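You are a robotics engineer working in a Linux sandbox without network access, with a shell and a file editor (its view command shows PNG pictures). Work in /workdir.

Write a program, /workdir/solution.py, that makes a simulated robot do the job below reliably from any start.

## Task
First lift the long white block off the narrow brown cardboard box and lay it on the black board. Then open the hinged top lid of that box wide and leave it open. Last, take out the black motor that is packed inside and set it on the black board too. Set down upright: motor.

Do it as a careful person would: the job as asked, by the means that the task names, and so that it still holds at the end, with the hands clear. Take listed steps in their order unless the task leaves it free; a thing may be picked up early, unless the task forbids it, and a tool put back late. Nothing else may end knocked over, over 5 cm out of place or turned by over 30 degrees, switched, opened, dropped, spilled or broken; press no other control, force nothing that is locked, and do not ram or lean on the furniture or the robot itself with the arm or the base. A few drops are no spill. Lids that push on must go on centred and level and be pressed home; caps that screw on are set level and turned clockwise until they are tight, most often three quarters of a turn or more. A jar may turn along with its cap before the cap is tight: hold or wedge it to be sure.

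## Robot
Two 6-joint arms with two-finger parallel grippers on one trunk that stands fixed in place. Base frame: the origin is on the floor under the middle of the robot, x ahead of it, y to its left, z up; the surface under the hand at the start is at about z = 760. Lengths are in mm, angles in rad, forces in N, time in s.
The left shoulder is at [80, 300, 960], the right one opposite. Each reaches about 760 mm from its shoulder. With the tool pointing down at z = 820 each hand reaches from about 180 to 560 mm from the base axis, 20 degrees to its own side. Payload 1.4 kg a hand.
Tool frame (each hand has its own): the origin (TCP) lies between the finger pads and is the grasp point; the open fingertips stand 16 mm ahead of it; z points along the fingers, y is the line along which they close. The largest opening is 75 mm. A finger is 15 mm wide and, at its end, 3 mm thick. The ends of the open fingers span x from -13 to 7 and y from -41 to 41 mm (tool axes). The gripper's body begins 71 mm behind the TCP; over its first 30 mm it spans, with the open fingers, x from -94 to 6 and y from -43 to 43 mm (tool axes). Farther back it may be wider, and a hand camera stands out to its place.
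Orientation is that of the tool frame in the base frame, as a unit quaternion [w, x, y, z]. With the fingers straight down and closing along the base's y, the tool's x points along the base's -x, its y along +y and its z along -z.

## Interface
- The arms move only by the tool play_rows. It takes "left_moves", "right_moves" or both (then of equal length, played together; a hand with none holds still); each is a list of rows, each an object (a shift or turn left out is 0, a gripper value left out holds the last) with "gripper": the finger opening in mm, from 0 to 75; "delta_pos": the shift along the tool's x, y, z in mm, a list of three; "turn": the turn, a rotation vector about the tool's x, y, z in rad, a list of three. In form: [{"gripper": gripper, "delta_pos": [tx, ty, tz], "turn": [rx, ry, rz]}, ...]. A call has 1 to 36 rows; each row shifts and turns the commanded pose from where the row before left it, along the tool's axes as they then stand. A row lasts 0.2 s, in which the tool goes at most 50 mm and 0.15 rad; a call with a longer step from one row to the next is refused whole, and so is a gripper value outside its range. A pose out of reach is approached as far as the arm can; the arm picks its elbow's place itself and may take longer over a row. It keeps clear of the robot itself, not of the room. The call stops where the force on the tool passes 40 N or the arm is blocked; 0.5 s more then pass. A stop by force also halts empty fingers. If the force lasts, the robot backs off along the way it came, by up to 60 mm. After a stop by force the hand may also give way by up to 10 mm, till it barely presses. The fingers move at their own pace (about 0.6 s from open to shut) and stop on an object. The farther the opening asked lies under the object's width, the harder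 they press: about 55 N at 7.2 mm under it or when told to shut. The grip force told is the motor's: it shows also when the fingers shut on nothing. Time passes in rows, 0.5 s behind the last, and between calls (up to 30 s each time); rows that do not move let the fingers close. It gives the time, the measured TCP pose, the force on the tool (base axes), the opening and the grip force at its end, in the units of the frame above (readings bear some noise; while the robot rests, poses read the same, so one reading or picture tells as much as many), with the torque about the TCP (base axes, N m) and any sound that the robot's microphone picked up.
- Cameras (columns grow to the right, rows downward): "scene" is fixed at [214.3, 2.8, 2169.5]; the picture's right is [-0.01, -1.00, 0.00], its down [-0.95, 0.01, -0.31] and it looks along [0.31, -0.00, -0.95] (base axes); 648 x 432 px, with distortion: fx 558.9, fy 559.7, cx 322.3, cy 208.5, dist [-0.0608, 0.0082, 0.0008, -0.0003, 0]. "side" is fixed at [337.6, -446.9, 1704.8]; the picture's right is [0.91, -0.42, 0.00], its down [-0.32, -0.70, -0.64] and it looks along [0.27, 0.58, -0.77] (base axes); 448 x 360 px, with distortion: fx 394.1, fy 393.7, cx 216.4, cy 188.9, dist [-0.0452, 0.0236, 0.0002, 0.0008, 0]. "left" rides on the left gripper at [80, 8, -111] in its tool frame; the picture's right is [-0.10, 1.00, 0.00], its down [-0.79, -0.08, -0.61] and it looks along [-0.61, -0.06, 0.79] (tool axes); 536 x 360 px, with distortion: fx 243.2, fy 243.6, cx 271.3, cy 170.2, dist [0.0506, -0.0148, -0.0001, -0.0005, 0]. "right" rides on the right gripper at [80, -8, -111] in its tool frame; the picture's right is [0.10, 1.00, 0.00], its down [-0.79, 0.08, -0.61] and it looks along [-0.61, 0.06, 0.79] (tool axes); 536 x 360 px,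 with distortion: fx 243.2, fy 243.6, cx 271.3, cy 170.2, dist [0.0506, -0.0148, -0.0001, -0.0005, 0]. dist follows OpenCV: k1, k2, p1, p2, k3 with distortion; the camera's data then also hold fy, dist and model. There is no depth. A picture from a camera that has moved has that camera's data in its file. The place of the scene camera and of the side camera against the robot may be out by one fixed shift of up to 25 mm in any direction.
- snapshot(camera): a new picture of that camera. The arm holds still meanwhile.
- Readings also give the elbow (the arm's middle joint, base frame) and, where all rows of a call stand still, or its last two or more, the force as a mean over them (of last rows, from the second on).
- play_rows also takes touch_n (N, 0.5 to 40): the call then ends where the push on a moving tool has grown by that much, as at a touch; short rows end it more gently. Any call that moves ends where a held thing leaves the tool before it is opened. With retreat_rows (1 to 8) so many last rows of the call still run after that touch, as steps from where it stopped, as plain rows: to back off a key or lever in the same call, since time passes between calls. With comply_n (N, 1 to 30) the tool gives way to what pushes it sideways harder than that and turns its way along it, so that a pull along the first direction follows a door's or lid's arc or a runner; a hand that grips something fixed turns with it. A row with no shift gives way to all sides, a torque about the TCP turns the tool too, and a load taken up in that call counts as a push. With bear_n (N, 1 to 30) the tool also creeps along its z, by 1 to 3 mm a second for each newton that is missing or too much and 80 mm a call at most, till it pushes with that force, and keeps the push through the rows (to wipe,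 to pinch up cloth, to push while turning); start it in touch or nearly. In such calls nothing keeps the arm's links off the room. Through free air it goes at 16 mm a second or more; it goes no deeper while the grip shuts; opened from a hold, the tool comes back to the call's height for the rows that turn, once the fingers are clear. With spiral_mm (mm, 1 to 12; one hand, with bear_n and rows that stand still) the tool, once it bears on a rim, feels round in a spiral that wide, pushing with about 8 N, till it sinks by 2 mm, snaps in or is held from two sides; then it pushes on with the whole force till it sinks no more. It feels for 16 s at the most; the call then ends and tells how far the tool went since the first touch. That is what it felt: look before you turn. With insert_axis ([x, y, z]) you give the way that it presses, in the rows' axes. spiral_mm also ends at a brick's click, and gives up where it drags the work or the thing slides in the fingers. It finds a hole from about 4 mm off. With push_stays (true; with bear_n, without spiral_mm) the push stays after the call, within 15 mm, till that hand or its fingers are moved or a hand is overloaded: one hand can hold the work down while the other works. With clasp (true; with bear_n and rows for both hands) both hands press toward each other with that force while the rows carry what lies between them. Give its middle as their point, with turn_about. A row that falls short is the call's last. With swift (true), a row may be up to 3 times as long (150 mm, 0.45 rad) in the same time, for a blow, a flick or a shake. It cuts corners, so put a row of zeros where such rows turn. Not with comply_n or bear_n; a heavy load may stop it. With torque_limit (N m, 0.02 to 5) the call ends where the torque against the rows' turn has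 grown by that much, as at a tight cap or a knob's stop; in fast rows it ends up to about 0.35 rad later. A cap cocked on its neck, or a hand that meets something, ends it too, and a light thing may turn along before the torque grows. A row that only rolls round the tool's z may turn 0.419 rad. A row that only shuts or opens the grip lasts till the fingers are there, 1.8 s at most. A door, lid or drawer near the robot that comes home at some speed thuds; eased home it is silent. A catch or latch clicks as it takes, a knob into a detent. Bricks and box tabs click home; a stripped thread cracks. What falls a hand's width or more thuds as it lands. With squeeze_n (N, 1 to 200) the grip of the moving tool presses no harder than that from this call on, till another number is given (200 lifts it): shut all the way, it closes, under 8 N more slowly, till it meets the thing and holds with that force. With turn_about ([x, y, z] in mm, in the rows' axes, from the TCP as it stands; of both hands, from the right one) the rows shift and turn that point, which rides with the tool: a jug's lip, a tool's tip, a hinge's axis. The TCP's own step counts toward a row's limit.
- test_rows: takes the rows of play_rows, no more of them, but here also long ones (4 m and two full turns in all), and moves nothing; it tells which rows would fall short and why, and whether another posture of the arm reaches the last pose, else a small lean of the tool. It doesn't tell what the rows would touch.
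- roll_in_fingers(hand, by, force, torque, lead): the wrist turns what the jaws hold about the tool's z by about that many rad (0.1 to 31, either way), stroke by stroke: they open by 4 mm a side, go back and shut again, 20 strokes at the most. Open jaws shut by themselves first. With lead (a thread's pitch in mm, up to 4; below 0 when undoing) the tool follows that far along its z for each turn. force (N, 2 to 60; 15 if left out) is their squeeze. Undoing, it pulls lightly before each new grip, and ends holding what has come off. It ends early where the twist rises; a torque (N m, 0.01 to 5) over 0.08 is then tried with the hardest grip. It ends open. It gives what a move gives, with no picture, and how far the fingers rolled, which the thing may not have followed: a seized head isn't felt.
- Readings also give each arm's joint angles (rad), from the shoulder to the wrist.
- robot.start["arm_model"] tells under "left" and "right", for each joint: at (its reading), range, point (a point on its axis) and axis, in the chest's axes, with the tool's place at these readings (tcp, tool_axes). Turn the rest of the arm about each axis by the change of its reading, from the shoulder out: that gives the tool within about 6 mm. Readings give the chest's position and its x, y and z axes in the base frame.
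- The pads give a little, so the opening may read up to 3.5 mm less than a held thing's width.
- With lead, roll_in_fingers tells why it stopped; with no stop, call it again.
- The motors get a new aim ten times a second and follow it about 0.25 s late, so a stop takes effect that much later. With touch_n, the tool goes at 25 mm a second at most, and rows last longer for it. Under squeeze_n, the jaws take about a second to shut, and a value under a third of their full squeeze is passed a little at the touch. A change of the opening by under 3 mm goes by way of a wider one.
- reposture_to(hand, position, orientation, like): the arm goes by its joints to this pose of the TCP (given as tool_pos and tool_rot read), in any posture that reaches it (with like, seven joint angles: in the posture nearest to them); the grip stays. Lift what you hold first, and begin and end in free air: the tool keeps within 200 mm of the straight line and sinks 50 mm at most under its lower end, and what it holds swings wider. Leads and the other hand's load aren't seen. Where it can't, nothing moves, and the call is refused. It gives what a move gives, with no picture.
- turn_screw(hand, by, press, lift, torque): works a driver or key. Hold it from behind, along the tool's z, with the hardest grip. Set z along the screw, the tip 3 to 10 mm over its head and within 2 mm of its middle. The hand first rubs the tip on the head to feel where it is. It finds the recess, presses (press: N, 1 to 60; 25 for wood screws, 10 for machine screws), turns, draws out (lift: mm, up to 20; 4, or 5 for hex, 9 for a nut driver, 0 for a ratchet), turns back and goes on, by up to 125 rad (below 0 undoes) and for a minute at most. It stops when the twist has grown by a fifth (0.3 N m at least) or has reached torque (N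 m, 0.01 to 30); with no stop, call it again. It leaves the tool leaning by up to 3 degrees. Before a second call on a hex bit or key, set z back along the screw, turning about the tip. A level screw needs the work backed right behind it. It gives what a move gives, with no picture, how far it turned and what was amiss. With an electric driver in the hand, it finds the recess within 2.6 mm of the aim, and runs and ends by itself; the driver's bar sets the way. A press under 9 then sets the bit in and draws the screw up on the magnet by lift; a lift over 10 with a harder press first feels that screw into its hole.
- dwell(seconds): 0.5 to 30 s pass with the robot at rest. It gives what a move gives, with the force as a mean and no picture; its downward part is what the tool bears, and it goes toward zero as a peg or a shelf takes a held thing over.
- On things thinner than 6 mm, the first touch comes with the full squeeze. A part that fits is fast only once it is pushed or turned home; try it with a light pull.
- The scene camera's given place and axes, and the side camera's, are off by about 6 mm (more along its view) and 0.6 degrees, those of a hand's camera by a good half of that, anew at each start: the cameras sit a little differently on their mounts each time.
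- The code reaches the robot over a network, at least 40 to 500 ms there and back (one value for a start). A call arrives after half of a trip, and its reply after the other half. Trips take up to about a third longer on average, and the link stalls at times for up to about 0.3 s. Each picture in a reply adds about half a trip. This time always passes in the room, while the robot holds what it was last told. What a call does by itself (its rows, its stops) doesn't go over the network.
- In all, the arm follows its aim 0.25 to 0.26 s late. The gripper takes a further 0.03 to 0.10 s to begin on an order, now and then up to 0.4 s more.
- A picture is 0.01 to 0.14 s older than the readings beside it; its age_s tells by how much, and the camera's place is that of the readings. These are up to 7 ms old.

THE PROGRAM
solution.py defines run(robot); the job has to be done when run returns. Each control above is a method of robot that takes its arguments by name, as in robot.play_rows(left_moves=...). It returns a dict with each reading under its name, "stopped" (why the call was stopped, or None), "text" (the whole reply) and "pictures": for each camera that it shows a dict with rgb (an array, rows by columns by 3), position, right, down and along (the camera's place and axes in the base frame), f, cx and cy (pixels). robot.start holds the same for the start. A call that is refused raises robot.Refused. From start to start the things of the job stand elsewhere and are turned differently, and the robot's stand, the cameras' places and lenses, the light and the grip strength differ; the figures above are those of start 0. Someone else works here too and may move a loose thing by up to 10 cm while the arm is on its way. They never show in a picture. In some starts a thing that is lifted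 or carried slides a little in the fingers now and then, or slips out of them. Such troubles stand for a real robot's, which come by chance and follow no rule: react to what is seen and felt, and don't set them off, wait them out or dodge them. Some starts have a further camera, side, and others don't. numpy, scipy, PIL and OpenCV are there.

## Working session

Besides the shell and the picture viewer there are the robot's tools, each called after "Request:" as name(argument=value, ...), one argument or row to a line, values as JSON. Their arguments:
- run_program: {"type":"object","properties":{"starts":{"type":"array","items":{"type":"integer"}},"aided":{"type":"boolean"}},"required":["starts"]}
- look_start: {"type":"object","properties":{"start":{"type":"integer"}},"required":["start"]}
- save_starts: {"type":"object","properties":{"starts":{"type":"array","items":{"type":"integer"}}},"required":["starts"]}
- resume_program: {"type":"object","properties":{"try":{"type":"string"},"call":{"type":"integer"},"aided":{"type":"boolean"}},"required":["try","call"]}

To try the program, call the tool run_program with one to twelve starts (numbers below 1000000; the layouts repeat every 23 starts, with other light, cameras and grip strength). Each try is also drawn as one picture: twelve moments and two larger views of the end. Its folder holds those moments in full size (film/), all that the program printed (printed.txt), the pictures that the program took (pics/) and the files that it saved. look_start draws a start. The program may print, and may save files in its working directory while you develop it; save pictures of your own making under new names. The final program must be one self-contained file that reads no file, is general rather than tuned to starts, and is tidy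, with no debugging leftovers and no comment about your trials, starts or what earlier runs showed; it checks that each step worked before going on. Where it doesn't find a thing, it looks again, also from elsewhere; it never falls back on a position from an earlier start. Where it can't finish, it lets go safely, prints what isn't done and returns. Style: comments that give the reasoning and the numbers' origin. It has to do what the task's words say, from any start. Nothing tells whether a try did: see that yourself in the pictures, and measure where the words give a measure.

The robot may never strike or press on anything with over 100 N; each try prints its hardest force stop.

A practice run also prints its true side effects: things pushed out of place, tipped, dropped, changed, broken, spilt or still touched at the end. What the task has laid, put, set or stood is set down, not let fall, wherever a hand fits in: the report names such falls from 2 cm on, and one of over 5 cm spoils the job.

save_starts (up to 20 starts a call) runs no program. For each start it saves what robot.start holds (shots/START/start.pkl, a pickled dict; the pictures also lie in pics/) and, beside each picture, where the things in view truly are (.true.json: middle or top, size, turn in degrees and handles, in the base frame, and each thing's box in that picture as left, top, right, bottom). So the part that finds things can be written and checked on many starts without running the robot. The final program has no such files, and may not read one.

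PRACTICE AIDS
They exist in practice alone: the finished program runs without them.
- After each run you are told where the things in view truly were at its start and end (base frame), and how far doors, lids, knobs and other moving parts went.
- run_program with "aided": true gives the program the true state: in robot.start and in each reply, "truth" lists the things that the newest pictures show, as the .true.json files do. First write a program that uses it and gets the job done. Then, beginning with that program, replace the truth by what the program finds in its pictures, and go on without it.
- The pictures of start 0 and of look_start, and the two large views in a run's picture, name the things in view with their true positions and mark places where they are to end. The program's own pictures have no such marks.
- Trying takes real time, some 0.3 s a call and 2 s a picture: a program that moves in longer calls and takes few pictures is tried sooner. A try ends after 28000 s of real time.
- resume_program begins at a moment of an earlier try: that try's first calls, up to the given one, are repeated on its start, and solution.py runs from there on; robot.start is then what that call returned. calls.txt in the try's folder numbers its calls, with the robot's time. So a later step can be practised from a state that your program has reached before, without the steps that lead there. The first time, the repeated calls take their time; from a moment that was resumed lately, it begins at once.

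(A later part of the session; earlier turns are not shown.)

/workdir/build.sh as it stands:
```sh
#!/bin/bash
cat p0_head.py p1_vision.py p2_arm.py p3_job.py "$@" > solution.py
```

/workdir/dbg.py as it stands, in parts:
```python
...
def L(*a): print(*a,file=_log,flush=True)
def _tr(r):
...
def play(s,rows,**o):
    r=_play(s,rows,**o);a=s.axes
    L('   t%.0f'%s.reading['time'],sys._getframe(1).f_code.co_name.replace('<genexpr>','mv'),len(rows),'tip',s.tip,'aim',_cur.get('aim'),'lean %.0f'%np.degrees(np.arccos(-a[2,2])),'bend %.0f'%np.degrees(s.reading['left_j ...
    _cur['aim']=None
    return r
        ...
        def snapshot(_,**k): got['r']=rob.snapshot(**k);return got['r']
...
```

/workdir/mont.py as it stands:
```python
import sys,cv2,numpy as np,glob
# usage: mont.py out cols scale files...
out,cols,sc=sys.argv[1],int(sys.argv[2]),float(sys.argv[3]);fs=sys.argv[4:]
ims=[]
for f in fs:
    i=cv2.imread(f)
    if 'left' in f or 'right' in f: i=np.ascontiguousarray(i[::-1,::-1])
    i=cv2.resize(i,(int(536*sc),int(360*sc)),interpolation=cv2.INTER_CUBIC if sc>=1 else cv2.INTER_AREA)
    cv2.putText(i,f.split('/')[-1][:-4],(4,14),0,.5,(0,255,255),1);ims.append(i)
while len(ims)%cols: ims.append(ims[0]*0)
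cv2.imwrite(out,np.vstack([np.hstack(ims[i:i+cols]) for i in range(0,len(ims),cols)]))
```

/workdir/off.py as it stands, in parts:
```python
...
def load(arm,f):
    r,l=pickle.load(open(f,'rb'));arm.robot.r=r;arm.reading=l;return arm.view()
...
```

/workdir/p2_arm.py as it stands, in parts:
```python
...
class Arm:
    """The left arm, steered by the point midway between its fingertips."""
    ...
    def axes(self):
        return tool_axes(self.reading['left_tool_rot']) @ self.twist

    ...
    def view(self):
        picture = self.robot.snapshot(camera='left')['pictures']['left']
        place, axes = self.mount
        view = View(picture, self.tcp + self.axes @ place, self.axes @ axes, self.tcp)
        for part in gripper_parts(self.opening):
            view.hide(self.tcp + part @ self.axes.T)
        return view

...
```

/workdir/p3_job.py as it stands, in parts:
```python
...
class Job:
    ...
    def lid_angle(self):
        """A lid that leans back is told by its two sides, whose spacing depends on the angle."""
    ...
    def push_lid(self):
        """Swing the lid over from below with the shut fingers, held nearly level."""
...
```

View /workdir/v/a.png

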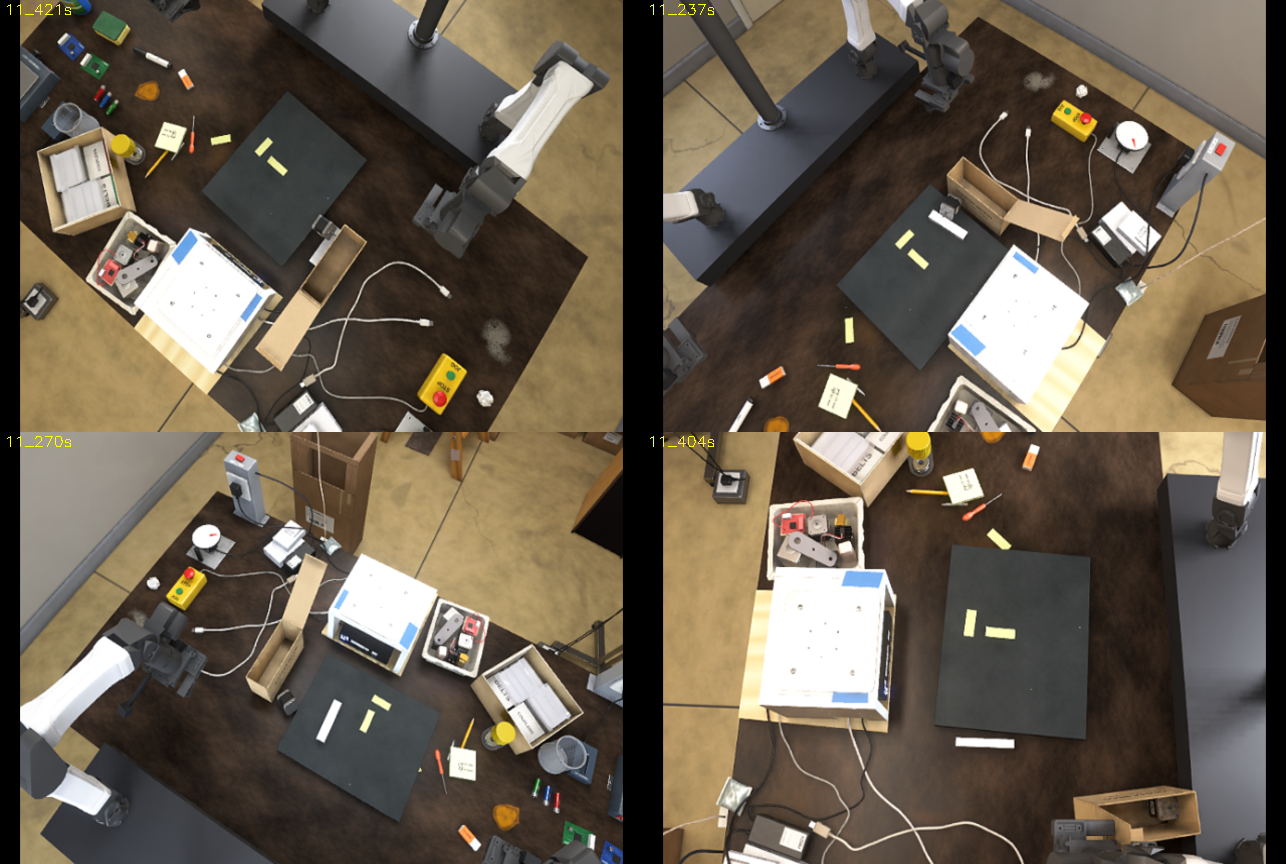

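```bash
cd /workdir && awk '/DROP block 0.56/{f=1} f' runs/023_start12/log.txt | cut -c1-175 | head -48; echo ......; awk '/> push_lid/{f=1} f' runs/023_start12/log.txt | cut -c1-200 | head -50
```

```text
DROP block 0.56
   t145 mv 6 tip [483.    5.8 906.1] aim [481.9   6.1 897.9] lean 30 bend 32 F [-10  10  -4] op 44.3  
> transfer block
> rests_on_board block
< rests_on_board False
> look_at_box block
   t146 mv 1 tip [470.3   8.9 919.2] aim [471.    5.8 933. ] lean 29 bend 28 F [-3  4 -3] op 44.3  
   t148 mv 5 tip [450.9 166.4 996.9] aim [453.1 166.4 994.9] lean 17 bend 38 F [ 8 -3  3] op 75.0  
  view 20 block [549,111,772] top 785 | board [487,-99] 86 | lid -0 | box [591,160,816] 90 0
     fit ['SHUT_BOX']  [592.5 168.4 758.4   1. ] [-0.   0.1] 0.91 108
     fit ['BLOCK_FLAT'] W [654.9 104.2 873.1 -16.9] [0. 0.] 0.49 43
     fit ['BLOCK_ON_EDGE'] W [570.9 117.3 873.3  -8.7] [-0.  0.] 0.19 42
< look_at_box None
> look_round block
   t152 mv 4 tip [438.1  48.1 944.7] aim [439.1  48.6 933.4] lean 15 bend 29 F [-4  1  0] op 75.0  
  view 21 block [549,111,772] top 785 | board [487,-99] 86 | lid -0 | box [591,160,816] 90 0
     fit ['BOARD_TOP']  [493.4 -90.2 760.8  87.8] [-0.1 -0.2] 1.00 43
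     fit ['BLOCK_FLAT'] W [548.1 -92.7 774.9  -9.9] [0. 0.] 0.47 34
     fit ['BLOCK_ON_EDGE'] W [542.9 -89.7 775.   -7.1] [-0.  0.] 0.52 33
     fit ['BLOCK_FLAT'] W [557.4 127.7 758.9   0.9] [ 0. -0.] 0.95 20
     fit ['BLOCK_ON_EDGE'] W [552.5 123.5 759.2   1. ] [ 0. -0.] 1.00 21
     fit ['BLOCK_FLAT'] W [ 546.5 -317.3  775.5  -60.4] [-0. -0.] 0.26 43
     fit ['BLOCK_ON_EDGE'] W [ 543.2 -303.1  775.3  -52.5] [-0.  0.] 0.26 42
     fit ['BLOCK_FLAT'] W [666.8 333.2 758.8 -54.9] [ 0. -0.] 0.45 29
     fit ['BLOCK_ON_EDGE'] W [664.5 329.7 758.7 -55.3] [ 0. -0.] 0.54 28
     fit ['BLOCK_FLAT'] W [ 801.9 -176.8  757.6  -25.3] [-0.   0.1] 0.74 43
     fit ['BLOCK_ON_EDGE'] W [ 784.7 -166.5  759.9  -26.2] [-0.  -0.1] 0.76 42
< look_round [552.5 123.5 759.2   1. ] (118, 16, 24)
> pick block
> plan_grip block
< plan_grip [-47.8  -2.8  -3. ] head 46 lean 44 roll 0 66.5
   t164 mv 11 tip [505.6 115.5 930.6] aim [504.7 119.8 933. ] lean 43 bend 43 F [-4  3 -2] op 68.9  
   t166 mv 1 tip [506.5 119.7 909.5] aim [504.7 119.8 906.4] lean 44 bend 48 F [ 0 -1  1] op 66.0  
  view 22 block [549,111,772] top 785 | board [487,-99] 86 | lid -0 | box [591,160,816] 90 0
     fit ['BLOCK_ON_EDGE']  [553.8 127.4 760.3   0.9] [ 0. -0.] 0.65 17
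   t169 mv 10 tip [505.9 124.4 793.7] aim [506.1 123.8 792.3] lean 44 bend 66 F [-1  0  1] op 66.0  
  view 23 block [549,111,772] top 785 | board [487,-99] 86 | lid -0 | box [591,160,816] 90 0
     fit ['BLOCK_ON_EDGE']  [552.1 119.7 758.1   1.6] [ 0.  -0.1] 0.51 35
< pick False
   t171 grip 1 tip [505.9 124.5 793.7] aim None lean 44 bend 66 F [0 0 0] op 66.0  
   t172 mv 3 tip [501.4 127.3 812.6] aim [505.9 124.5 828.7] lean 44 bend 63 F [ 0  0 -1] op 66.0  
> rests_on_board block
< rests_on_board False
> look_at_box block
   t174 mv 5 tip [501.4 127.3 933.1] aim [501.4 127.3 933. ] lean 44 bend 42 F [-1  1 -2] op 66.0  
   t177 mv 9 tip [ 454.   166.1 1002.7] aim [453.5 166.4 993.4] lean 18 bend 36 F [-10   3  -7] op 75.0  
  view 24 block [549,111,772] top 785 | board [487,-99] 86 | lid -0 | box [591,160,816] 90 0
     fit ['SHUT_BOX']  [593.  168.1 758.5   1. ] [ 0.1 -0.1] 0.90 108
......
> push_lid
   t366 grip 1 tip [459.8 168.5 996.5] aim None lean 17 bend 34 F [ 6 -1  3] op 0.1  
   t370 mv 11 tip [444.8 167.  994. ] aim [445.6 168.9 988.1] lean 85 bend 134 F [1 0 5] op 0.1  
   t371 mv 4 tip [463.  170.5 937.5] aim [465.6 169.  938.1] lean 85 bend 138 F [ 0 -2  3] op 0.1  
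   t373 mv 5 tip [526.8 169.5 922.4] aim [530.5 169.1 924.3] lean 85 bend 125 F [-8  2  3] op 0.1  
   t374 mv 3 tip [548.5 169.3 950.9] aim [543.6 169.1 953.1] lean 85 bend 119 F [-3  0 -3] op 0.1  
   t376 mv 3 tip [572.5 169.2 983.1] aim [573.1 169.1 984. ] lean 85 bend 110 F [-3  0 -3] op 0.1  
   t378 mv 3 tip [ 607.7  168.6 1014.3] aim [ 608.6  169.2 1005.5] lean 85 bend 99 F [-6  0 -2] op 0.1  
   t379 mv 3 tip [ 647.7  168.3 1016.7] aim [ 647.4  169.2 1016.7] lean 85 bend 88 F [-6  3  0] op 0.1  
   t380 mv 3 tip [ 685.9  169.  1014.7] aim [ 686.5  169.3 1017.2] lean 85 bend 76 F [-5  1 -1] op 0.1  
   t382 mv 3 tip [ 723.2  169.7 1008.4] aim [ 723.3  169.3 1007.8] lean 81 bend 59 F [-12   2  -2] op 0.1  
   t384 mv 3 tip [752.3 169.5 983.1] aim [751.1 169.4 982.4] lean 77 bend 43 F [-13   2  -1] op 0.1  
   t385 mv 2 tip [763.9 167.8 967.5] aim [764.  169.4 963. ] lean 75 bend 34 F [-1  0  2] op 0.1  
   t386 mv 2 tip [773.2 168.  972.3] aim [768.5 169.4 939.4] lean 75 bend 27 F [ 2 -2  6] op 0.1  
   t388 mv 6 tip [603.7 177.8 946.8] aim [608.5 169.2 996.6] lean 54 bend 70 F [ 6 -1 -2] op 75.2  
< push_lid None
> lid_angle
   t391 mv 7 tip [ 462.6  167.  1006.4] aim [461.5 169.  991.6] lean 18 bend 31 F [-11   3  -8] op 75.2  
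  view 60 block [549,111,772] top 785 | board [487,-99] 87 | lid 124.5 | box [355,143,858] 97 30
     fit ['OPEN_BOX']  [590.  171.7 756.6   1.4] [ 0.1 -0.1] 0.33 64
     fit ['OPEN_BOX'] W [587.5 186.5 756.6  10.9] [0.3 0. ] 0.57 75
   t394 mv 1 tip [461.4 167.5 996. ] aim [461.5 169.  991.6] lean 17 bend 32 F [-2  0  0] op 75.2  
  view 61 block [549,111,772] top 785 | board [487,-99] 87 | lid 116 | box [363,143,853] 96 25
     fit ['OPEN_BOX']  [596.9 172.9 758.9   2.2] [-0.1 -1.9] 0.37 62
     fit ['OPEN_BOX'] W [591.1 183.1 756.6   9.9] [ 0.1 -0. ] 0.49 76
   t396 mv 2 tip [ 409.3  161.1 1011.9] aim [ 401.5  168.9 1021.6] lean 16 bend 49 F [ 6 -3  4] op 75.2  
  view 62 block [549,111,772] top 785 | board [487,-99] 87 | lid 118.4 | box [344,139,862] 91 34
     fit ['OPEN_BOX']  [595.6 168.3 759.5   1. ] [-1.1 -2.2] 0.39 61
     fit ['OPEN_BOX'] W [618.4 183.4 756.7   9.5] [-0.9 -0.2] 0.53 66
   t399 mv 2 tip [451.6 172.3 998.4] aim [461.5 169.  991.6] lean 16 bend 35 F [-9  3 -6] op 75.2  
  view 63 block [549,111,772] top 785 | board [487,-99] 87 | lid 117.1 | box [359,141,854] 94 27
     fit ['OPEN_BOX']  [595.8 160.6 759.    2.9] [-0.3 -2. ] 0.50 62
     fit ['OPEN_BOX'] W [571.3  44.2 756.6 -38. ] [ 0.  -0.1] 0.39 80
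< EXC lid_angle Unfinished('a place is out of reach')
< EXC open_lid Unfinished('a place is out of reach')
> withdraw
   t402 grip 1 tip [451.9 173.1 998.5] aim None lean 16 bend 35 F [-4  1 -2] op 75.2  
   t404 mv 5 tip [373.4 300.6 944.2] aim [360.2 300.  948.9] lean 12 bend 81 F [-1 -2 -1] op 75.2  
< withdraw None
```

```bash
cd /workdir && for d in runs/02[0-3]_*; do echo $d; grep -B3 "< push_lid" $d/log.txt | grep " mv " | cut -c1-125; done | head -100; grep -n "" runs/023_start12/calls.txt | sed -n '268,285p'; ls runs/023_start12/film
```

```text
runs/020_start22
   t114 mv 2 tip [765.2 164.  968.2] aim [764.7 165.  968.4] lean 75 bend 41 F [-10   3  -1] op 0.0  
   t115 mv 2 tip [772.4 165.5 948.1] aim [772.9 165.1 948. ] lean 72 bend 34 F [-10   2  -1] op 0.0  
   t117 mv 6 tip [616.3 162.2 994.6] aim [ 609.2  162.1 1002. ] lean 59 bend 72 F [ 9 -3  2] op 75.0  
runs/020_start40
   t98 mv 2 tip [769.  166.4 966.9] aim [767.3 166.1 964.5] lean 75 bend 31 F [-12   3  -2] op 0.1  
   t99 mv 2 tip [768.4 165.3 940.5] aim [767.9 166.1 937.7] lean 72 bend 30 F [-12   2   0] op 0.1  
   t101 mv 6 tip [616.1 169.4 986. ] aim [611.8 164.5 998.1] lean 59 bend 67 F [ 8 -3  1] op 74.9  
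runs/020_start42
   t102 mv 2 tip [764.5 203.3 978.1] aim [764.7 205.  978. ] lean 75 bend 54 F [-10   2  -1] op 0.0  
   t104 mv 2 tip [773.5 204.5 964.8] aim [773.  205.1 957.6] lean 72 bend 48 F [-10   2   0] op 0.0  
   t105 mv 6 tip [613.6 205.5 999.7] aim [ 609.2  203.3 1011.6] lean 58 bend 83 F [ 6 -2  0] op 75.0  
runs/020_start43
   t122 mv 2 tip [764.5 159.1 970.2] aim [764.3 158.2 970.9] lean 74 bend 43 F [-12   3   0] op 0.1  
   t123 mv 2 tip [772.6 157.1 950.9] aim [772.6 158.2 950.5] lean 72 bend 36 F [-16   4   0] op 0.1  
   t125 mv 6 tip [613.4 160.1 995.4] aim [ 608.8  157.6 1004.5] lean 59 bend 75 F [ 3 -1  0] op 75.1  
runs/020_start45
   t114 mv 2 tip [765.6 159.9 969.3] aim [765.6 159.1 967.7] lean 75 bend 41 F [-8  2  0] op 0.3  
   t116 mv 2 tip [775.4 158.4 946.3] aim [773.9 159.1 947.3] lean 72 bend 32 F [-17   4  -1] op 0.3  
   t118 mv 6 tip [612.3 159.2 993.2] aim [ 610.1  157.9 1001.3] lean 59 bend 73 F [ 8 -3  1] op 74.8  
runs/020_start50
runs/021_start40
   t96 mv 2 tip [765.1 166.4 964.6] aim [765.1 165.3 964.3] lean 74 bend 34 F [-15   4  -2] op 0.0  
   t97 mv 2 tip [769.  163.1 940.7] aim [769.6 165.3 940.7] lean 72 bend 29 F [-16   4  -2] op 0.0  
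   t98 mv 6 tip [614.5 169.2 990.1] aim [609.6 165.5 998. ] lean 60 bend 68 F [ 8 -2  2] op 74.8  
runs/021_start44
   t94 mv 2 tip [756.9 161.8 965.1] aim [757.4 162.1 965.3] lean 75 bend 48 F [-14   3  -1] op 0.0  
   t96 mv 2 tip [765.6 162.6 944.8] aim [765.7 162.2 944.9] lean 72 bend 42 F [-4  1  0] op 0.0  
   t98 mv 6 tip [610.1 161.8 991.8] aim [601.9 159.7 998.9] lean 60 bend 77 F [6 0 1] op 74.6  
runs/021_start47
   t102 mv 2 tip [755.1 166.4 967.9] aim [755.3 166.4 967.5] lean 75 bend 51 F [-15   3   0] op 0.1  
   t103 mv 2 tip [764.4 167.5 947.8] aim [763.6 166.8 947.2] lean 72 bend 45 F [-5  1  0] op 0.1  
   t105 mv 6 tip [602.7 160.5 993.4] aim [ 600.   158.5 1001.2] lean 59 bend 80 F [ 0  0 -1] op 75.0  
runs/021_start50
   t95 mv 2 tip [763.4 204.9 972.2] aim [763.6 205.8 972.6] lean 75 bend 52 F [-13   1   0] op 0.4  
   t96 mv 2 tip [772.2 205.8 950.3] aim [771.9 205.7 952.2] lean 72 bend 46 F [-11   1  -1] op 0.4  
   t98 mv 6 tip [ 612.3  208.3 1000.9] aim [ 608.1  206.7 1006.3] lean 59 bend 81 F [8 0 1] op 74.6  
runs/022_start40
   t107 mv 2 tip [760.2 166.6 962. ] aim [759.2 166.7 962.3] lean 75 bend 38 F [-13   2  -3] op 0.0  
   t108 mv 2 tip [766.8 166.9 941.6] aim [767.5 166.7 941.9] lean 72 bend 31 F [-17   4  -2] op 0.0  
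   t110 mv 6 tip [608.6 166.3 991. ] aim [603.7 167.1 995.9] lean 60 bend 69 F [ 9 -2  0] op 74.6  
runs/022_start44
   t102 mv 2 tip [764.3 162.  965.1] aim [763.1 160.8 965.3] lean 75 bend 45 F [-14   2  -1] op 0.0  
   t103 mv 2 tip [770.7 160.5 944.7] aim [771.4 161.  944.9] lean 72 bend 39 F [-14   2  -1] op 0.0  
   t105 mv 6 tip [612.6 158.5 990.3] aim [607.6 158.6 998.9] lean 59 bend 75 F [-2  2 -2] op 74.9  
runs/022_start46
   t115 mv 2 tip [756.4 159.6 967.3] aim [756.2 160.4 967.9] lean 75 bend 48 F [-14   2   0] op 0.0  
   t116 mv 2 tip [763.9 158.9 947.1] aim [764.5 160.4 947.6] lean 72 bend 42 F [-15   3  -1] op 0.0  
   t118 mv 6 tip [606.1 159.9 994.7] aim [ 600.7  160.5 1001.6] lean 59 bend 77 F [ 8 -2  1] op 74.1  
runs/022_start50
   t142 mv 2 tip [765.4 209.5 972.9] aim [765.7 210.3 972.9] lean 75 bend 51 F [-10   1   0] op 0.0  
   t143 mv 2 tip [774.1 210.9 952.5] aim [774.  210.4 952.5] lean 72 bend 45 F [-11   1   0] op 0.0  
   t145 mv 6 tip [615.7 211.3 998.3] aim [ 610.2  208.3 1006.5] lean 59 bend 80 F [ 6 -1  1] op 74.9  
runs/023_start12
   t385 mv 2 tip [763.9 167.8 967.5] aim [764.  169.4 963. ] lean 75 bend 34 F [-1  0  2] op 0.1  
   t386 mv 2 tip [773.2 168.  972.3] aim [768.5 169.4 939.4] lean 75 bend 27 F [ 2 -2  6] op 0.1  
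   t388 mv 6 tip [603.7 177.8 946.8] aim [608.5 169.2 996.6] lean 54 bend 70 F [ 6 -1 -2] op 75.2  
runs/023_start3
   t176 mv 3 tip [ 693.1  160.8 1045.7] aim [ 690.   161.3 1015.8] lean 90 bend 75 F [-8  2  4] op 0.0  
   t179 mv 4 tip [ 736.7  160.  1057.1] aim [ 726.7  160.8 1006.4] lean 90 bend 57 F [0 0 1] op 0.0 stopped in row 4 (left ha
   t181 mv 5 tip [612.6 164.5 986.7] aim [612.  162.2 995.2] lean 58 bend 66 F [10 -4  2] op 75.2  
   t207 mv 3 tip [772.9 160.1 944.6] aim [773.8 159.9 940.3] lean 75 bend 31 F [ 3 -2  2] op 0.2  
   t209 mv 2 tip [760.7 161.6 916.2] aim [758.8 159.9 926.2] lean 71 bend 35 F [ 8 -2  0] op 0.2  
   t211 mv 5 tip [637.8 160.4 988.1] aim [634.4 161.1 993.1] lean 59 bend 58 F [ 8 -3  1] op 75.0  
   t235 mv 3 tip [772.4 160.  943.6] aim [772.9 159.1 941.4] lean 75 bend 30 F [ 8 -3  1] op 0.0  
   t237 mv 2 tip [769.2 159.2 920. ] aim [769.9 159.  927.3] lean 71 bend 28 F [-9  2 -1] op 0.0  
   t239 mv 6 tip [639.9 161.3 985.1] aim [633.5 160.7 994.2] lean 59 bend 58 F [ 7 -2  0] op 75.2  
runs/023_start5
   t189 mv 2 tip [766.  205.2 967.1] aim [765.8 204.7 966.6] lean 75 bend 47 F [-10   1  -2] op 0.0  
   t190 mv 2 tip [773.7 204.8 946. ] aim [774.1 204.5 946.3] lean 72 bend 39 F [-14   3   0] op 0.0  
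   t192 mv 6 tip [616.8 209.4 993.1] aim [ 610.3  208.3 1000.3] lean 60 bend 77 F [7 0 0] op 74.9  
runs/023_start7
   t218 mv 2 tip [761.8 163.5 965.6] aim [762.4 164.6 966.4] lean 75 bend 42 F [-15   4  -1] op 0.1  
   t219 mv 2 tip [771.6 164.  946.6] aim [770.7 164.7 946. ] lean 72 bend 33 F [-14   2  -1] op 0.1  
   t220 mv 6 tip [610.7 163.5 989.7] aim [ 606.9  162.2 1000.1] lean 60 bend 74 F [ 8 -2  2] op 75.1  
00_0s.png
01_18s.png
02_42s.png
03_60s.png
04_76s.png
05_119s.png
06_142s.png
07_193s.png
08_232s.png
09_274s.png
10_348s.png
11_404s.png
```

```bash
cd /workdir && awk '/> push_lid/{f=1} f' runs/023_start3/log.txt | cut -c1-330 | head -24; grep -n "" runs/023_start12/calls.txt | tail -32 | head -22|tr '\n' ';'; grep "view" runs/023_start12/log.txt | tail -12 | cut -c1-140; python3 mont.py v/a.png 3 0.9 runs/023_start12/ov05[6-9]_left.jpg runs/023_start12/ov060_left.jpg runs/023_start3/film/05*.png
```

```text
> push_lid
   t161 grip 1 tip [ 462.1  165.2 1002. ] aim None lean 17 bend 30 F [-4  2 -2] op 0.0  
   t164 mv 11 tip [451.8 160.7 987.2] aim [449.1 164.3 986.7] lean 85 bend 134 F [ 0 -2  3] op 0.0  
   t166 mv 4 tip [467.7 164.9 936.5] aim [469.1 164.  936.7] lean 85 bend 136 F [-2  0  3] op 0.0  
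   t168 mv 5 tip [529.8 164.4 918.7] aim [534.  163.2 922.9] lean 85 bend 124 F [-6  2  2] op 0.0  
   t170 mv 3 tip [548.3 162.1 946.2] aim [547.1 163.  951.7] lean 85 bend 119 F [-3  0  0] op 0.0  
   t171 mv 4 tip [575.8 162.  981.9] aim [576.6 162.7 982.6] lean 85 bend 109 F [-3  0 -3] op 0.0  
   t173 mv 3 tip [ 613.3  161.2 1017.7] aim [ 612.1  162.2 1004.1] lean 87 bend 98 F [-9  1  0] op 0.0  
   t175 mv 3 tip [ 654.3  159.3 1037.4] aim [ 650.9  161.7 1015.2] lean 88 bend 86 F [-7  2  2] op 0.0  
   t176 mv 3 tip [ 693.1  160.8 1045.7] aim [ 690.   161.3 1015.8] lean 90 bend 75 F [-8  2  4] op 0.0  
   t179 mv 4 tip [ 736.7  160.  1057.1] aim [ 726.7  160.8 1006.4] lean 90 bend 57 F [0 0 1] op 0.0 stopped in row 4 (left hand): the arm was blocked (hand on something outside); the commanded pose is now the measured one 
   t181 mv 5 tip [612.6 164.5 986.7] aim [612.  162.2 995.2] lean 58 bend 66 F [10 -4  2] op 75.2  
< push_lid None
> lid_angle
   t183 mv 7 tip [461.1 166.2 996.4] aim [465.  163.9 990.2] lean 16 bend 32 F [ 3 -2  3] op 75.2  
  view 24 block [572,106,768] top 776 | board [492,-97] -3 | lid 89.6 | motor [608,158,796] 90 0 | box [608,158,816] 90 0
     fit ['OPEN_BOX']  [611.7 160.7 754.9  -0.6] [-0.   0.2] 0.93 59
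   t185 mv 1 tip [461.3 161.3 992.5] aim [460.7 161.9 989.9] lean 16 bend 33 F [0 0 2] op 75.2  
  view 25 block [572,106,768] top 776 | board [492,-97] -3 | lid 89.6 | motor [608,158,796] 90 0 | box [608,158,816] 90 0
     fit ['OPEN_BOX']  [614.4 161.3 753.1  -0.5] [0.  0.3] 0.94 65
> gape
< gape 28
< lid_angle 28
> push_lid
206:206 356.9 s play_rows;207:207 357.2 s snapshot;208:208 359.6 s play_rows;209:209 359.9 s snapshot;210:210 361.4 s play_rows;211:211 363.0 s play_rows;212:212 364.1 s play_rows;213:213 364.4 s snapshot;214:214 366.5 s play_rows;215:215 369.5 s play_rows;216:216 371.1 s play_rows;217:217 373.0 s play_rows;218:218 374.4 s play_rows;219:219 375.9 s play_rows;220:220 377.5 s play_rows;221:221 379.0 s play_rows;222:222 380.4 s play_rows;223:223 382.0 s play_rows;224:224 383.6 s play_rows;225:225 384.9 s play_rows;226:226 386.3 s play_rows;227:227 388.3 s play_rows;  view 52 block [549,111,772] top 785 | board [487,-99] 86 | lid 0.1 | box [579,164,831] 90 9
  view 53 block [549,111,772] top 785 | board [487,-99] 86 | lid 0 | box [587,163,816] 90 0
  view 54 block [549,111,772] top 785 | board [487,-99] 86 | lid 0 | box [587,163,816] 90 0
  view 55 block [549,111,772] top 785 | board [487,-99] 86 | lid 0 | box [587,163,816] 90 0
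  view 56 block [549,111,772] top 785 | board [487,-99] 86 | lid 0 | box [587,163,816] 90 0
  view 57 block [549,111,772] top 785 | board [487,-99] 86 | lid 10.8 | motor [587,163,796] 90 0 | box [587,163,816] 90 0
  view 58 block [549,111,772] top 785 | board [487,-99] 86 | lid 29.1 | motor [587,163,796] 90 0 | box [586,163,817] 90 0
  view 59 block [549,111,772] top 785 | board [487,-99] 86 | lid 26.7 | motor [587,163,796] 89 0 | box [586,163,816] 89 0
  view 60 block [549,111,772] top 785 | board [487,-99] 87 | lid 124.5 | box [355,143,858] 97 30
  view 61 block [549,111,772] top 785 | board [487,-99] 87 | lid 116 | box [363,143,853] 96 25
  view 62 block [549,111,772] top 785 | board [487,-99] 87 | lid 118.4 | box [344,139,862] 91 34
  view 63 block [549,111,772] top 785 | board [487,-99] 87 | lid 117.1 | box [359,141,854] 94 27
```

View /workdir/v/a.png

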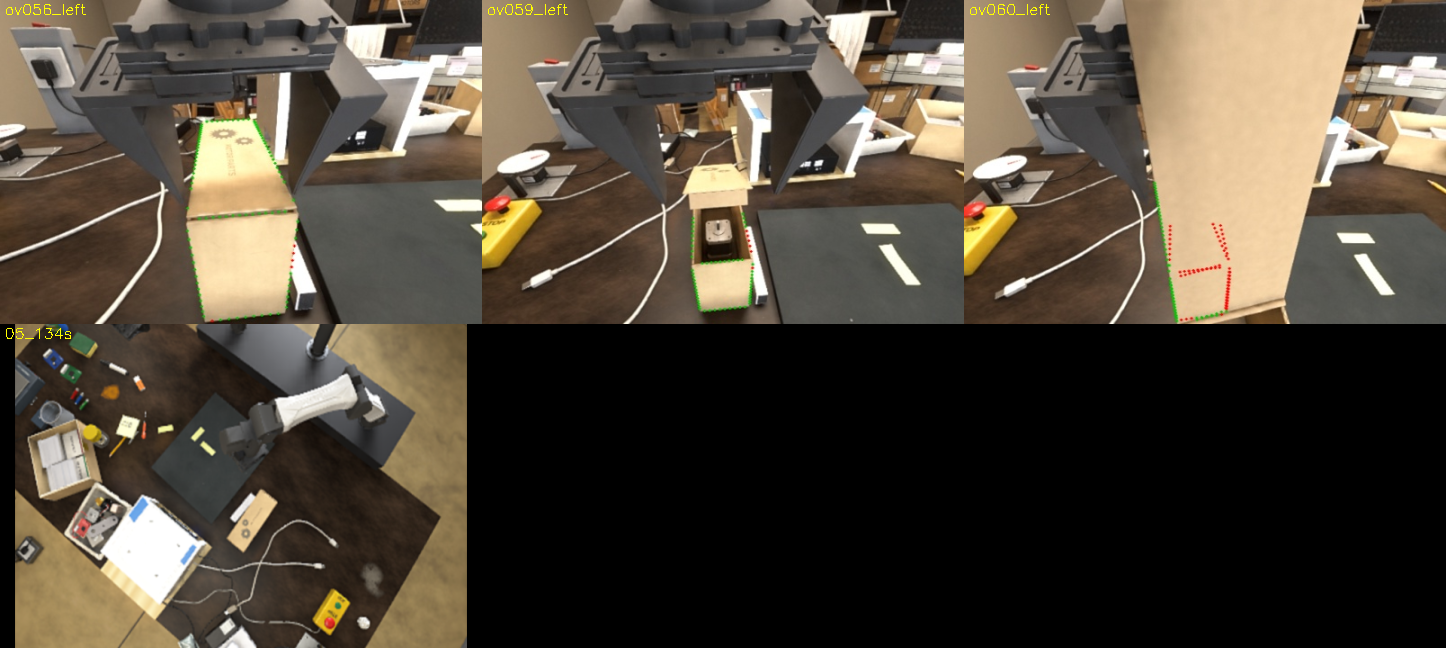

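```bash
cd /workdir && cat > pushstat.py <<'E'
import sys,re,glob,numpy as np
for d in sorted(sum([glob.glob('runs/'+a+'*') for a in sys.argv[1:]],[])):
    try: t=open(d+'/log.txt').read()
    except: continue
    for seg in re.findall(r'> push_lid(.*?)< push_lid.*?\n(.*?view.*?\n)',t,re.S):
        e=[]
        for m in re.finditer(r'tip \[([^\]]*)\] aim \[([^\]]*)\]',seg[0]):
            e.append(np.array(m[1].split(),float)-np.array(m[2].split(),float))
        e=np.array(e);print(d[5:].ljust(12),'dz',' '.join('%3.0f'%x for x in e[2:,2]),'|',*re.findall(r'lid [\d.]+|box \[[^\]]*\]',seg[1]))
E
python3 pushstat.py 016 017 018 019 02; grep -n "" runs/023_start3/calls.txt | awk '$2>158 && $2<170' | head
```

```text
018_start10  dz  -1  -9  -2  11   1   1  -0   2   1  -1  -8 | lid 141 box [589,161,816]
018_start11  dz  -1 -10  -4  14   2  -1   0   1   1   0 -12 | lid 144.4 box [589,161,816]
018_start13  dz  -5  -5   0   9   2   2   0   1   1   0  -5 | lid 140.2 box [586,211,816]
018_start14  dz  -5  -6  -1  11  -0   2   1   2   0  -0  -7 | lid 136.8 box [587,161,816]
018_start16  dz  -4  -5  -2  11   1   1   0   2  -2   0  -5 | lid 137.5 box [591,210,816]
018_start18  dz   1 -10  -0  11   1  -0   1   1   0  -0  -8 | lid 147.8 box [589,210,816]
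018_start2   dz   3 -14  -1  14   0  -1   1   1  -0   1 -10 | lid 150 box [590,159,816]
018_start22  dz  -1  -9  -1  11   2   1   1   2  -0   1  -7 | lid 140.7 box [591,160,816]
018_start4   dz   2 -11  -2  13   2  -0   0   1  -0   1  -9 | lid 148.8 box [585,211,816]
018_start6   dz  -2  -8  -1  10   1   1   0   1   0  -0  -8 | lid 139.2 box [590,160,816]
018_start8   dz  -2  -7  -1  10   1   2   0  -2   3  -0  -6 | lid 139.2 box [591,160,816]
018_start9   dz  -0  -8  -2  12   3  -0  -1   2  -0   0 -10 | lid 140.1 box [587,161,816]
019_start41  dz  -0 -11  -2  12   2   0  -0   2   0  -0  -8 | lid 148.4 box [584,213,816]
019_start43  dz  -2  -9  -2  13   2   1   0   0   0   1 -10 | lid 147.4 box [576,163,816]
019_start44  dz   0  -9  -2  11   2   1  -0   2  -0   1  -8 | lid 145.4 box [590,159,816]
019_start45  dz   2 -10  -3  11   4   2   0   1   5  -2  -9 | lid 137.1 box [590,169,816]
019_start46  dz  -2 -10  -1  11   2   0   1   1  -0  -0  -8 | lid 146.1 box [586,161,816]
019_start47  dz   2 -10  -2  11   2  -0  -1   1   2  -0  -9 | lid 148.4 box [589,160,816]
019_start48  dz   2 -12  -2  13   1   0   0   3  -2   0 -10 | lid 150 box [588,166,816]
019_start49  dz  -0  -4  -2   9  -4   2   2   2   1   0 -10 | lid 127.4 box [604,159,816]
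019_start50  dz   0 -11  -2  12   2  -1   3  -1  -1   1  -8 | lid 149.6 box [584,212,816]
019_start51  dz  -1  -8   0  10   0   1   1   0   1   0  -8 | lid 142.3 box [588,208,816]
020_start22  dz  -2  -9  -1  12   1   1   0   2  -0   0  -7 | lid 143 box [591,160,816]
020_start40  dz  -6  -5  -2  13   1   0   0  -0   2   3 -12 | lid 133.4 box [590,160,816]
020_start42  dz   4 -10  -1  12   2   0   0   1   0   7 -12 | lid 150 box [591,211,816]
020_start43  dz   1 -12  -0  11   2   0   0   2  -1   0  -9 | lid 144 box [591,161,816]
020_start45  dz  -0 -11  -1  12   2   0   0   0   2  -1  -8 | lid 143.8 box [591,160,816]
021_start40  dz  -4  -6  -1  10   2   1   1   1   0   0  -8 | lid 135.7 box [588,160,816]
021_start44  dz   2 -11  -1  12   2  -0  -1   2  -0  -0  -7 | lid 144.7 box [585,162,816]
021_start47  dz   0 -10  -1  12   0   2   0   0   0   1  -8 | lid 147.2 box [583,161,816]
021_start50  dz   2 -13  -2  14   3  -0  -1   3  -0  -2  -5 | lid 150 box [587,210,816]
022_start40  dz  -4  -5  -4  11   3   2   0   0  -0  -0  -5 | lid 134.7 box [583,163,816]
022_start44  dz  -1  -9  -2  12   2  -0   2   1  -0  -0  -9 | lid 145.9 box [591,160,816]
022_start46  dz   0 -10  -2  13   2  -0  -1   2  -1  -0  -7 | lid 146.1 box [580,163,816]
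022_start50  dz   0 -13  -2  12   2  -0  -1   2   0   0  -8 | lid 149.2 box [589,212,816]
023_start12  dz  -2  -2  -1   9   0  -2   1   1   4  33 -50 | lid 124.5 box [355,143,858]
023_start3   dz  -4  -6  -1  14  22  30  51  -8 | lid 89.6 box [608,158,816]
023_start3   dz  -5  -8  -0  12  -0   3   0   2   4 -10  -5 | lid 130.8 box [608,158,816]
023_start3   dz   2 -14  -0  12   1   2   0   3   2  -7  -9 | lid 134.5 box [608,158,816]
023_start5   dz  -1  -7  -2  12   2   2  -0   0   0  -0  -7 | lid 143.1 box [590,212,816]
023_start7   dz  -3  -8  -3  10   3   1   1   2  -1   1 -10 | lid 139.3 box [589,161,816]
82:82 158.5 s play_rows
83:83 158.9 s snapshot
84:84 160.8 s play_rows
85:85 164.0 s play_rows
86:86 165.9 s play_rows
87:87 167.8 s play_rows
88:88 169.5 s play_rows
```

```bash
cd /workdir && grep -B6 "> push_lid" runs/023_start3/log.txt | head -8 | cut -c1-160; cat > x5.py <<'E'

def restore(robot,n,f):
    class R:
        start=pickle.load(open(f'/workdir/shots/{n}/start.pkl','rb'))
        play_rows=staticmethod(robot.play_rows);snapshot=staticmethod(robot.snapshot)
    job=Job(R);_cur['job']=job;arm=job.arm;d=pickle.load(open(f,'rb'))
    arm.play([{}]);arm.twist=arm.axes.T@d['tool'];job.box,job.board=d['box'],d['board']
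    arm.mount=((d['place']-d['pivot'])@d['tool'],d['tool'].T@d['axes']);return job
def run(robot):
    job=restore(robot,3,'/workdir/runs/023_start3/view023.pkl');job.lid=27;job.lid_angle()
    mv=Arm.move
    def m(s,*a,**k):
        r=mv(s,*a,**k);L('  truth',_tr(robot.snapshot(camera='scene')));robot.snapshot(camera='left');return r
    Arm.move=m
    job.push_lid()
E
./build.sh dbg.py x5.py; python3 -c "
import pickle;print(pickle.load(open('shots/3/start.pkl','rb'))['pictures'].keys())"
```

```text
   t158 mv 1 tip [ 461.9  165.3 1001.7] aim [465.2 162.1 990.5] lean 16 bend 30 F [-10   4  -6] op 74.9  
  view 23 block [572,107,768] top 776 | board [492,-97] -3 | lid 26.3 | motor [589,160,796] 90 0 | box [589,160,816] 90 0
     fit ['OPEN_BOX']  [592.  162.5 755.2  -0.7] [-0.2  0.5] 0.89 65
> gape
< gape 27
< lid_angle 27
> push_lid
--
dict_keys(['scene', 'right', 'left', 'side'])
```

Request:
resume_program(
  try="023_start3",
  call=83,
  aided=true,
)

```text
start 3: the program ran to its end; ended at 198 s after 43 calls; force stops 0; side effects: white block was dropped, not set down; white block was let fall 13 cm into its place; picture: runs/024_start3/film.png
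truly, at the start (base frame, mm): white block middle [579.0, 170.0, 883.0]; black board middle [492.0, -97.0, 768.0], turned -3.0 degrees; cardboard box lid middle [588.0, 160.0, 874.0], turned to -0.0 degrees (shut 0.0, open 150.0); yellow sticky flag middle [465.0, -195.0, 777.0], turned 174.0 degrees; yellow sticky flag middle [524.0, -318.0, 760.0], turned 138.0 degrees; yellow sticky flag middle [483.0, -131.0, 779.0], turned -93.0 degrees; flat usb plug middle [466.0, 456.0, 764.0], turned -5.0 degrees; small screwdriver middle [563.0, -394.0, 767.0], turned -53.0 degrees; usb lead middle [616.0, 304.0, 764.0]; cardboard box middle [591.0, 160.0, 816.0], turned 90.0 degrees; eraser middle [450.0, -520.0, 766.0], turned -110.0 degrees; data plug middle [562.0, 456.0, 764.0], turned 30.0 degrees; driver bit middle [629.0, -398.0, 763.0], turned -88.0 degrees; sticky note pad middle [610.0, -439.0, 769.0], turned -70.0 degrees; yellow pencil middle [664.0, -426.0, 764.0], turned -92.0 degrees; data lead middle [717.0, 243.0, 766.0]
truly, at the end (base frame, mm): white block middle [575.0, 95.0, 768.0]; black board middle [492.0, -97.0, 768.0], turned -3.0 degrees; cardboard box lid middle [761.0, 160.0, 953.0], turned to 129.0 degrees (shut 0.0, open 150.0); long stepper motor middle [599.0, 161.0, 796.0], turned 90.0 degrees; cardboard box middle [599.0, 161.0, 816.0], turned 90.0 degrees; eraser middle [450.0, -520.0, 766.0], turned -110.0 degrees; usb lead middle [616.0, 304.0, 764.0]; data lead middle [717.0, 243.0, 766.0]; marker pen middle [460.0, -650.0, 769.0], turned -78.0 degrees; yellow sticky flag middle [524.0, -318.0, 760.0], turned 138.0 degrees; supply lead middle [868.0, 199.0, 767.0]; sticky note pad middle [610.0, -439.0, 769.0], turned -70.0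 degrees; small screwdriver middle [563.0, -394.0, 767.0], turned -53.0 degrees; data plug middle [562.0, 456.0, 764.0], turned 30.0 degrees; pendant lead middle [865.0, 269.0, 766.0]; control box middle [830.0, -48.0, 798.0], turned -90.0 degrees
truly, parts that move: cardboard box lid turns from 0 (shut) to 150 (open) degrees: -0 at the start, -0 to 129 on the way, 129 at the end; jog button slides from 0 (shut) to 3 (open) mm: -0 at the start, -0 to -0 on the way, -0 at the end; red stop knob slides from 0 (shut) to 7 (open) mm: 0 at the start, 0 to 0 on the way, 0 at the end; control box power switch turns from -9 (shut) to 9 (open) degrees: 9 at the start, 9 to 9 on the way, 9 at the end
```

```bash
cd /workdir && grep -A40 "> push_lid" runs/024_start3/log.txt | sed 's/block.*lid/lid/' | cut -c1-130; ls runs/024_start3/pics/*left.png | tail -12 | head -9 > /tmp/l; python3 mont.py v/a.png 3 0.9 $(cat /tmp/l)
```

```text
> push_lid
   t159 grip 1 tip [466.2 161.9 990.3] aim None lean 16 bend 31 F [-5  1 -3] op 0.3  
   t162 mv 11 tip [445.7 161.5 989.3] aim [444.2 165.4 988. ] lean 85 bend 134 F [1 0 4] op 0.3  
  truth lid 27.6 | motor [586,162,796] 90 0 | box [586,162,816] 90 0
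   t165 mv 4 tip [461.1 165.9 936.8] aim [464.2 165.4 938. ] lean 85 bend 138 F [-2  3  2] op 0.3  
  truth lid 27.6 | box [586,162,816] 90 0
   t168 mv 5 tip [525.4 165.6 920.6] aim [529.1 165.1 924.2] lean 85 bend 125 F [-5  3  3] op 0.3  
  truth lid 27.6 | box [594,161,816] 90 0
   t171 mv 3 tip [545.1 164.  948.9] aim [542.2 165.1 952.9] lean 85 bend 119 F [ 0  0 -2] op 0.3  
  truth lid 36.8 | box [599,161,816] 90 0
   t174 mv 3 tip [571.2 163.8 981. ] aim [571.6 164.9 983.9] lean 85 bend 110 F [ 0 -1 -4] op 0.3  
  truth lid 49.7 | box [599,161,816] 90 0
   t177 mv 3 tip [ 605.8  166.7 1016.4] aim [ 607.2  164.8 1005.4] lean 86 bend 100 F [-5  1 -1] op 0.3  
  truth lid 62.4 | box [599,161,816] 90 0
   t180 mv 3 tip [ 647.1  165.1 1017.1] aim [ 645.9  164.6 1016.5] lean 85 bend 88 F [-3  0 -2] op 0.3  
  truth lid 74 | motor [599,161,796] 90 0 | box [599,161,816] 90 0
   t182 mv 3 tip [ 684.7  163.4 1017.8] aim [ 685.1  164.5 1017. ] lean 85 bend 76 F [-10   2  -1] op 0.3  
  truth lid 83.4 | motor [599,161,796] 90 0 | box [599,161,816] 90 0
   t185 mv 3 tip [ 721.6  163.6 1008.2] aim [ 721.8  164.3 1007.6] lean 81 bend 60 F [-11   3   0] op 0.3  
  truth lid 95.7 | box [599,161,816] 90 0
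   t188 mv 3 tip [750.9 163.9 982. ] aim [749.6 164.2 982.3] lean 77 bend 44 F [-12   2  -2] op 0.3  
  truth lid 109.7 | box [599,161,816] 90 0 | motor [976,278,768] None None
   t191 mv 2 tip [764.  163.7 965. ] aim [762.6 164.2 962.8] lean 75 bend 35 F [-3  1  1] op 0.3  
  truth lid 118.7 | box [599,161,816] 90 0 | motor [976,278,768] None None
   t194 mv 2 tip [765.8 163.  938.4] aim [767.  164.2 939.2] lean 72 bend 31 F [ 6 -1  1] op 0.3  
  truth lid 127.9 | box [599,161,816] 90 0 | motor [976,278,768] None None
   t197 mv 6 tip [610.7 166.3 988.6] aim [607.1 164.8 996.4] lean 60 bend 70 F [10 -2  2] op 75.1  
  truth lid 129 | motor [599,161,796] 90 0 | box [599,161,816] 90 0
< push_lid None
```

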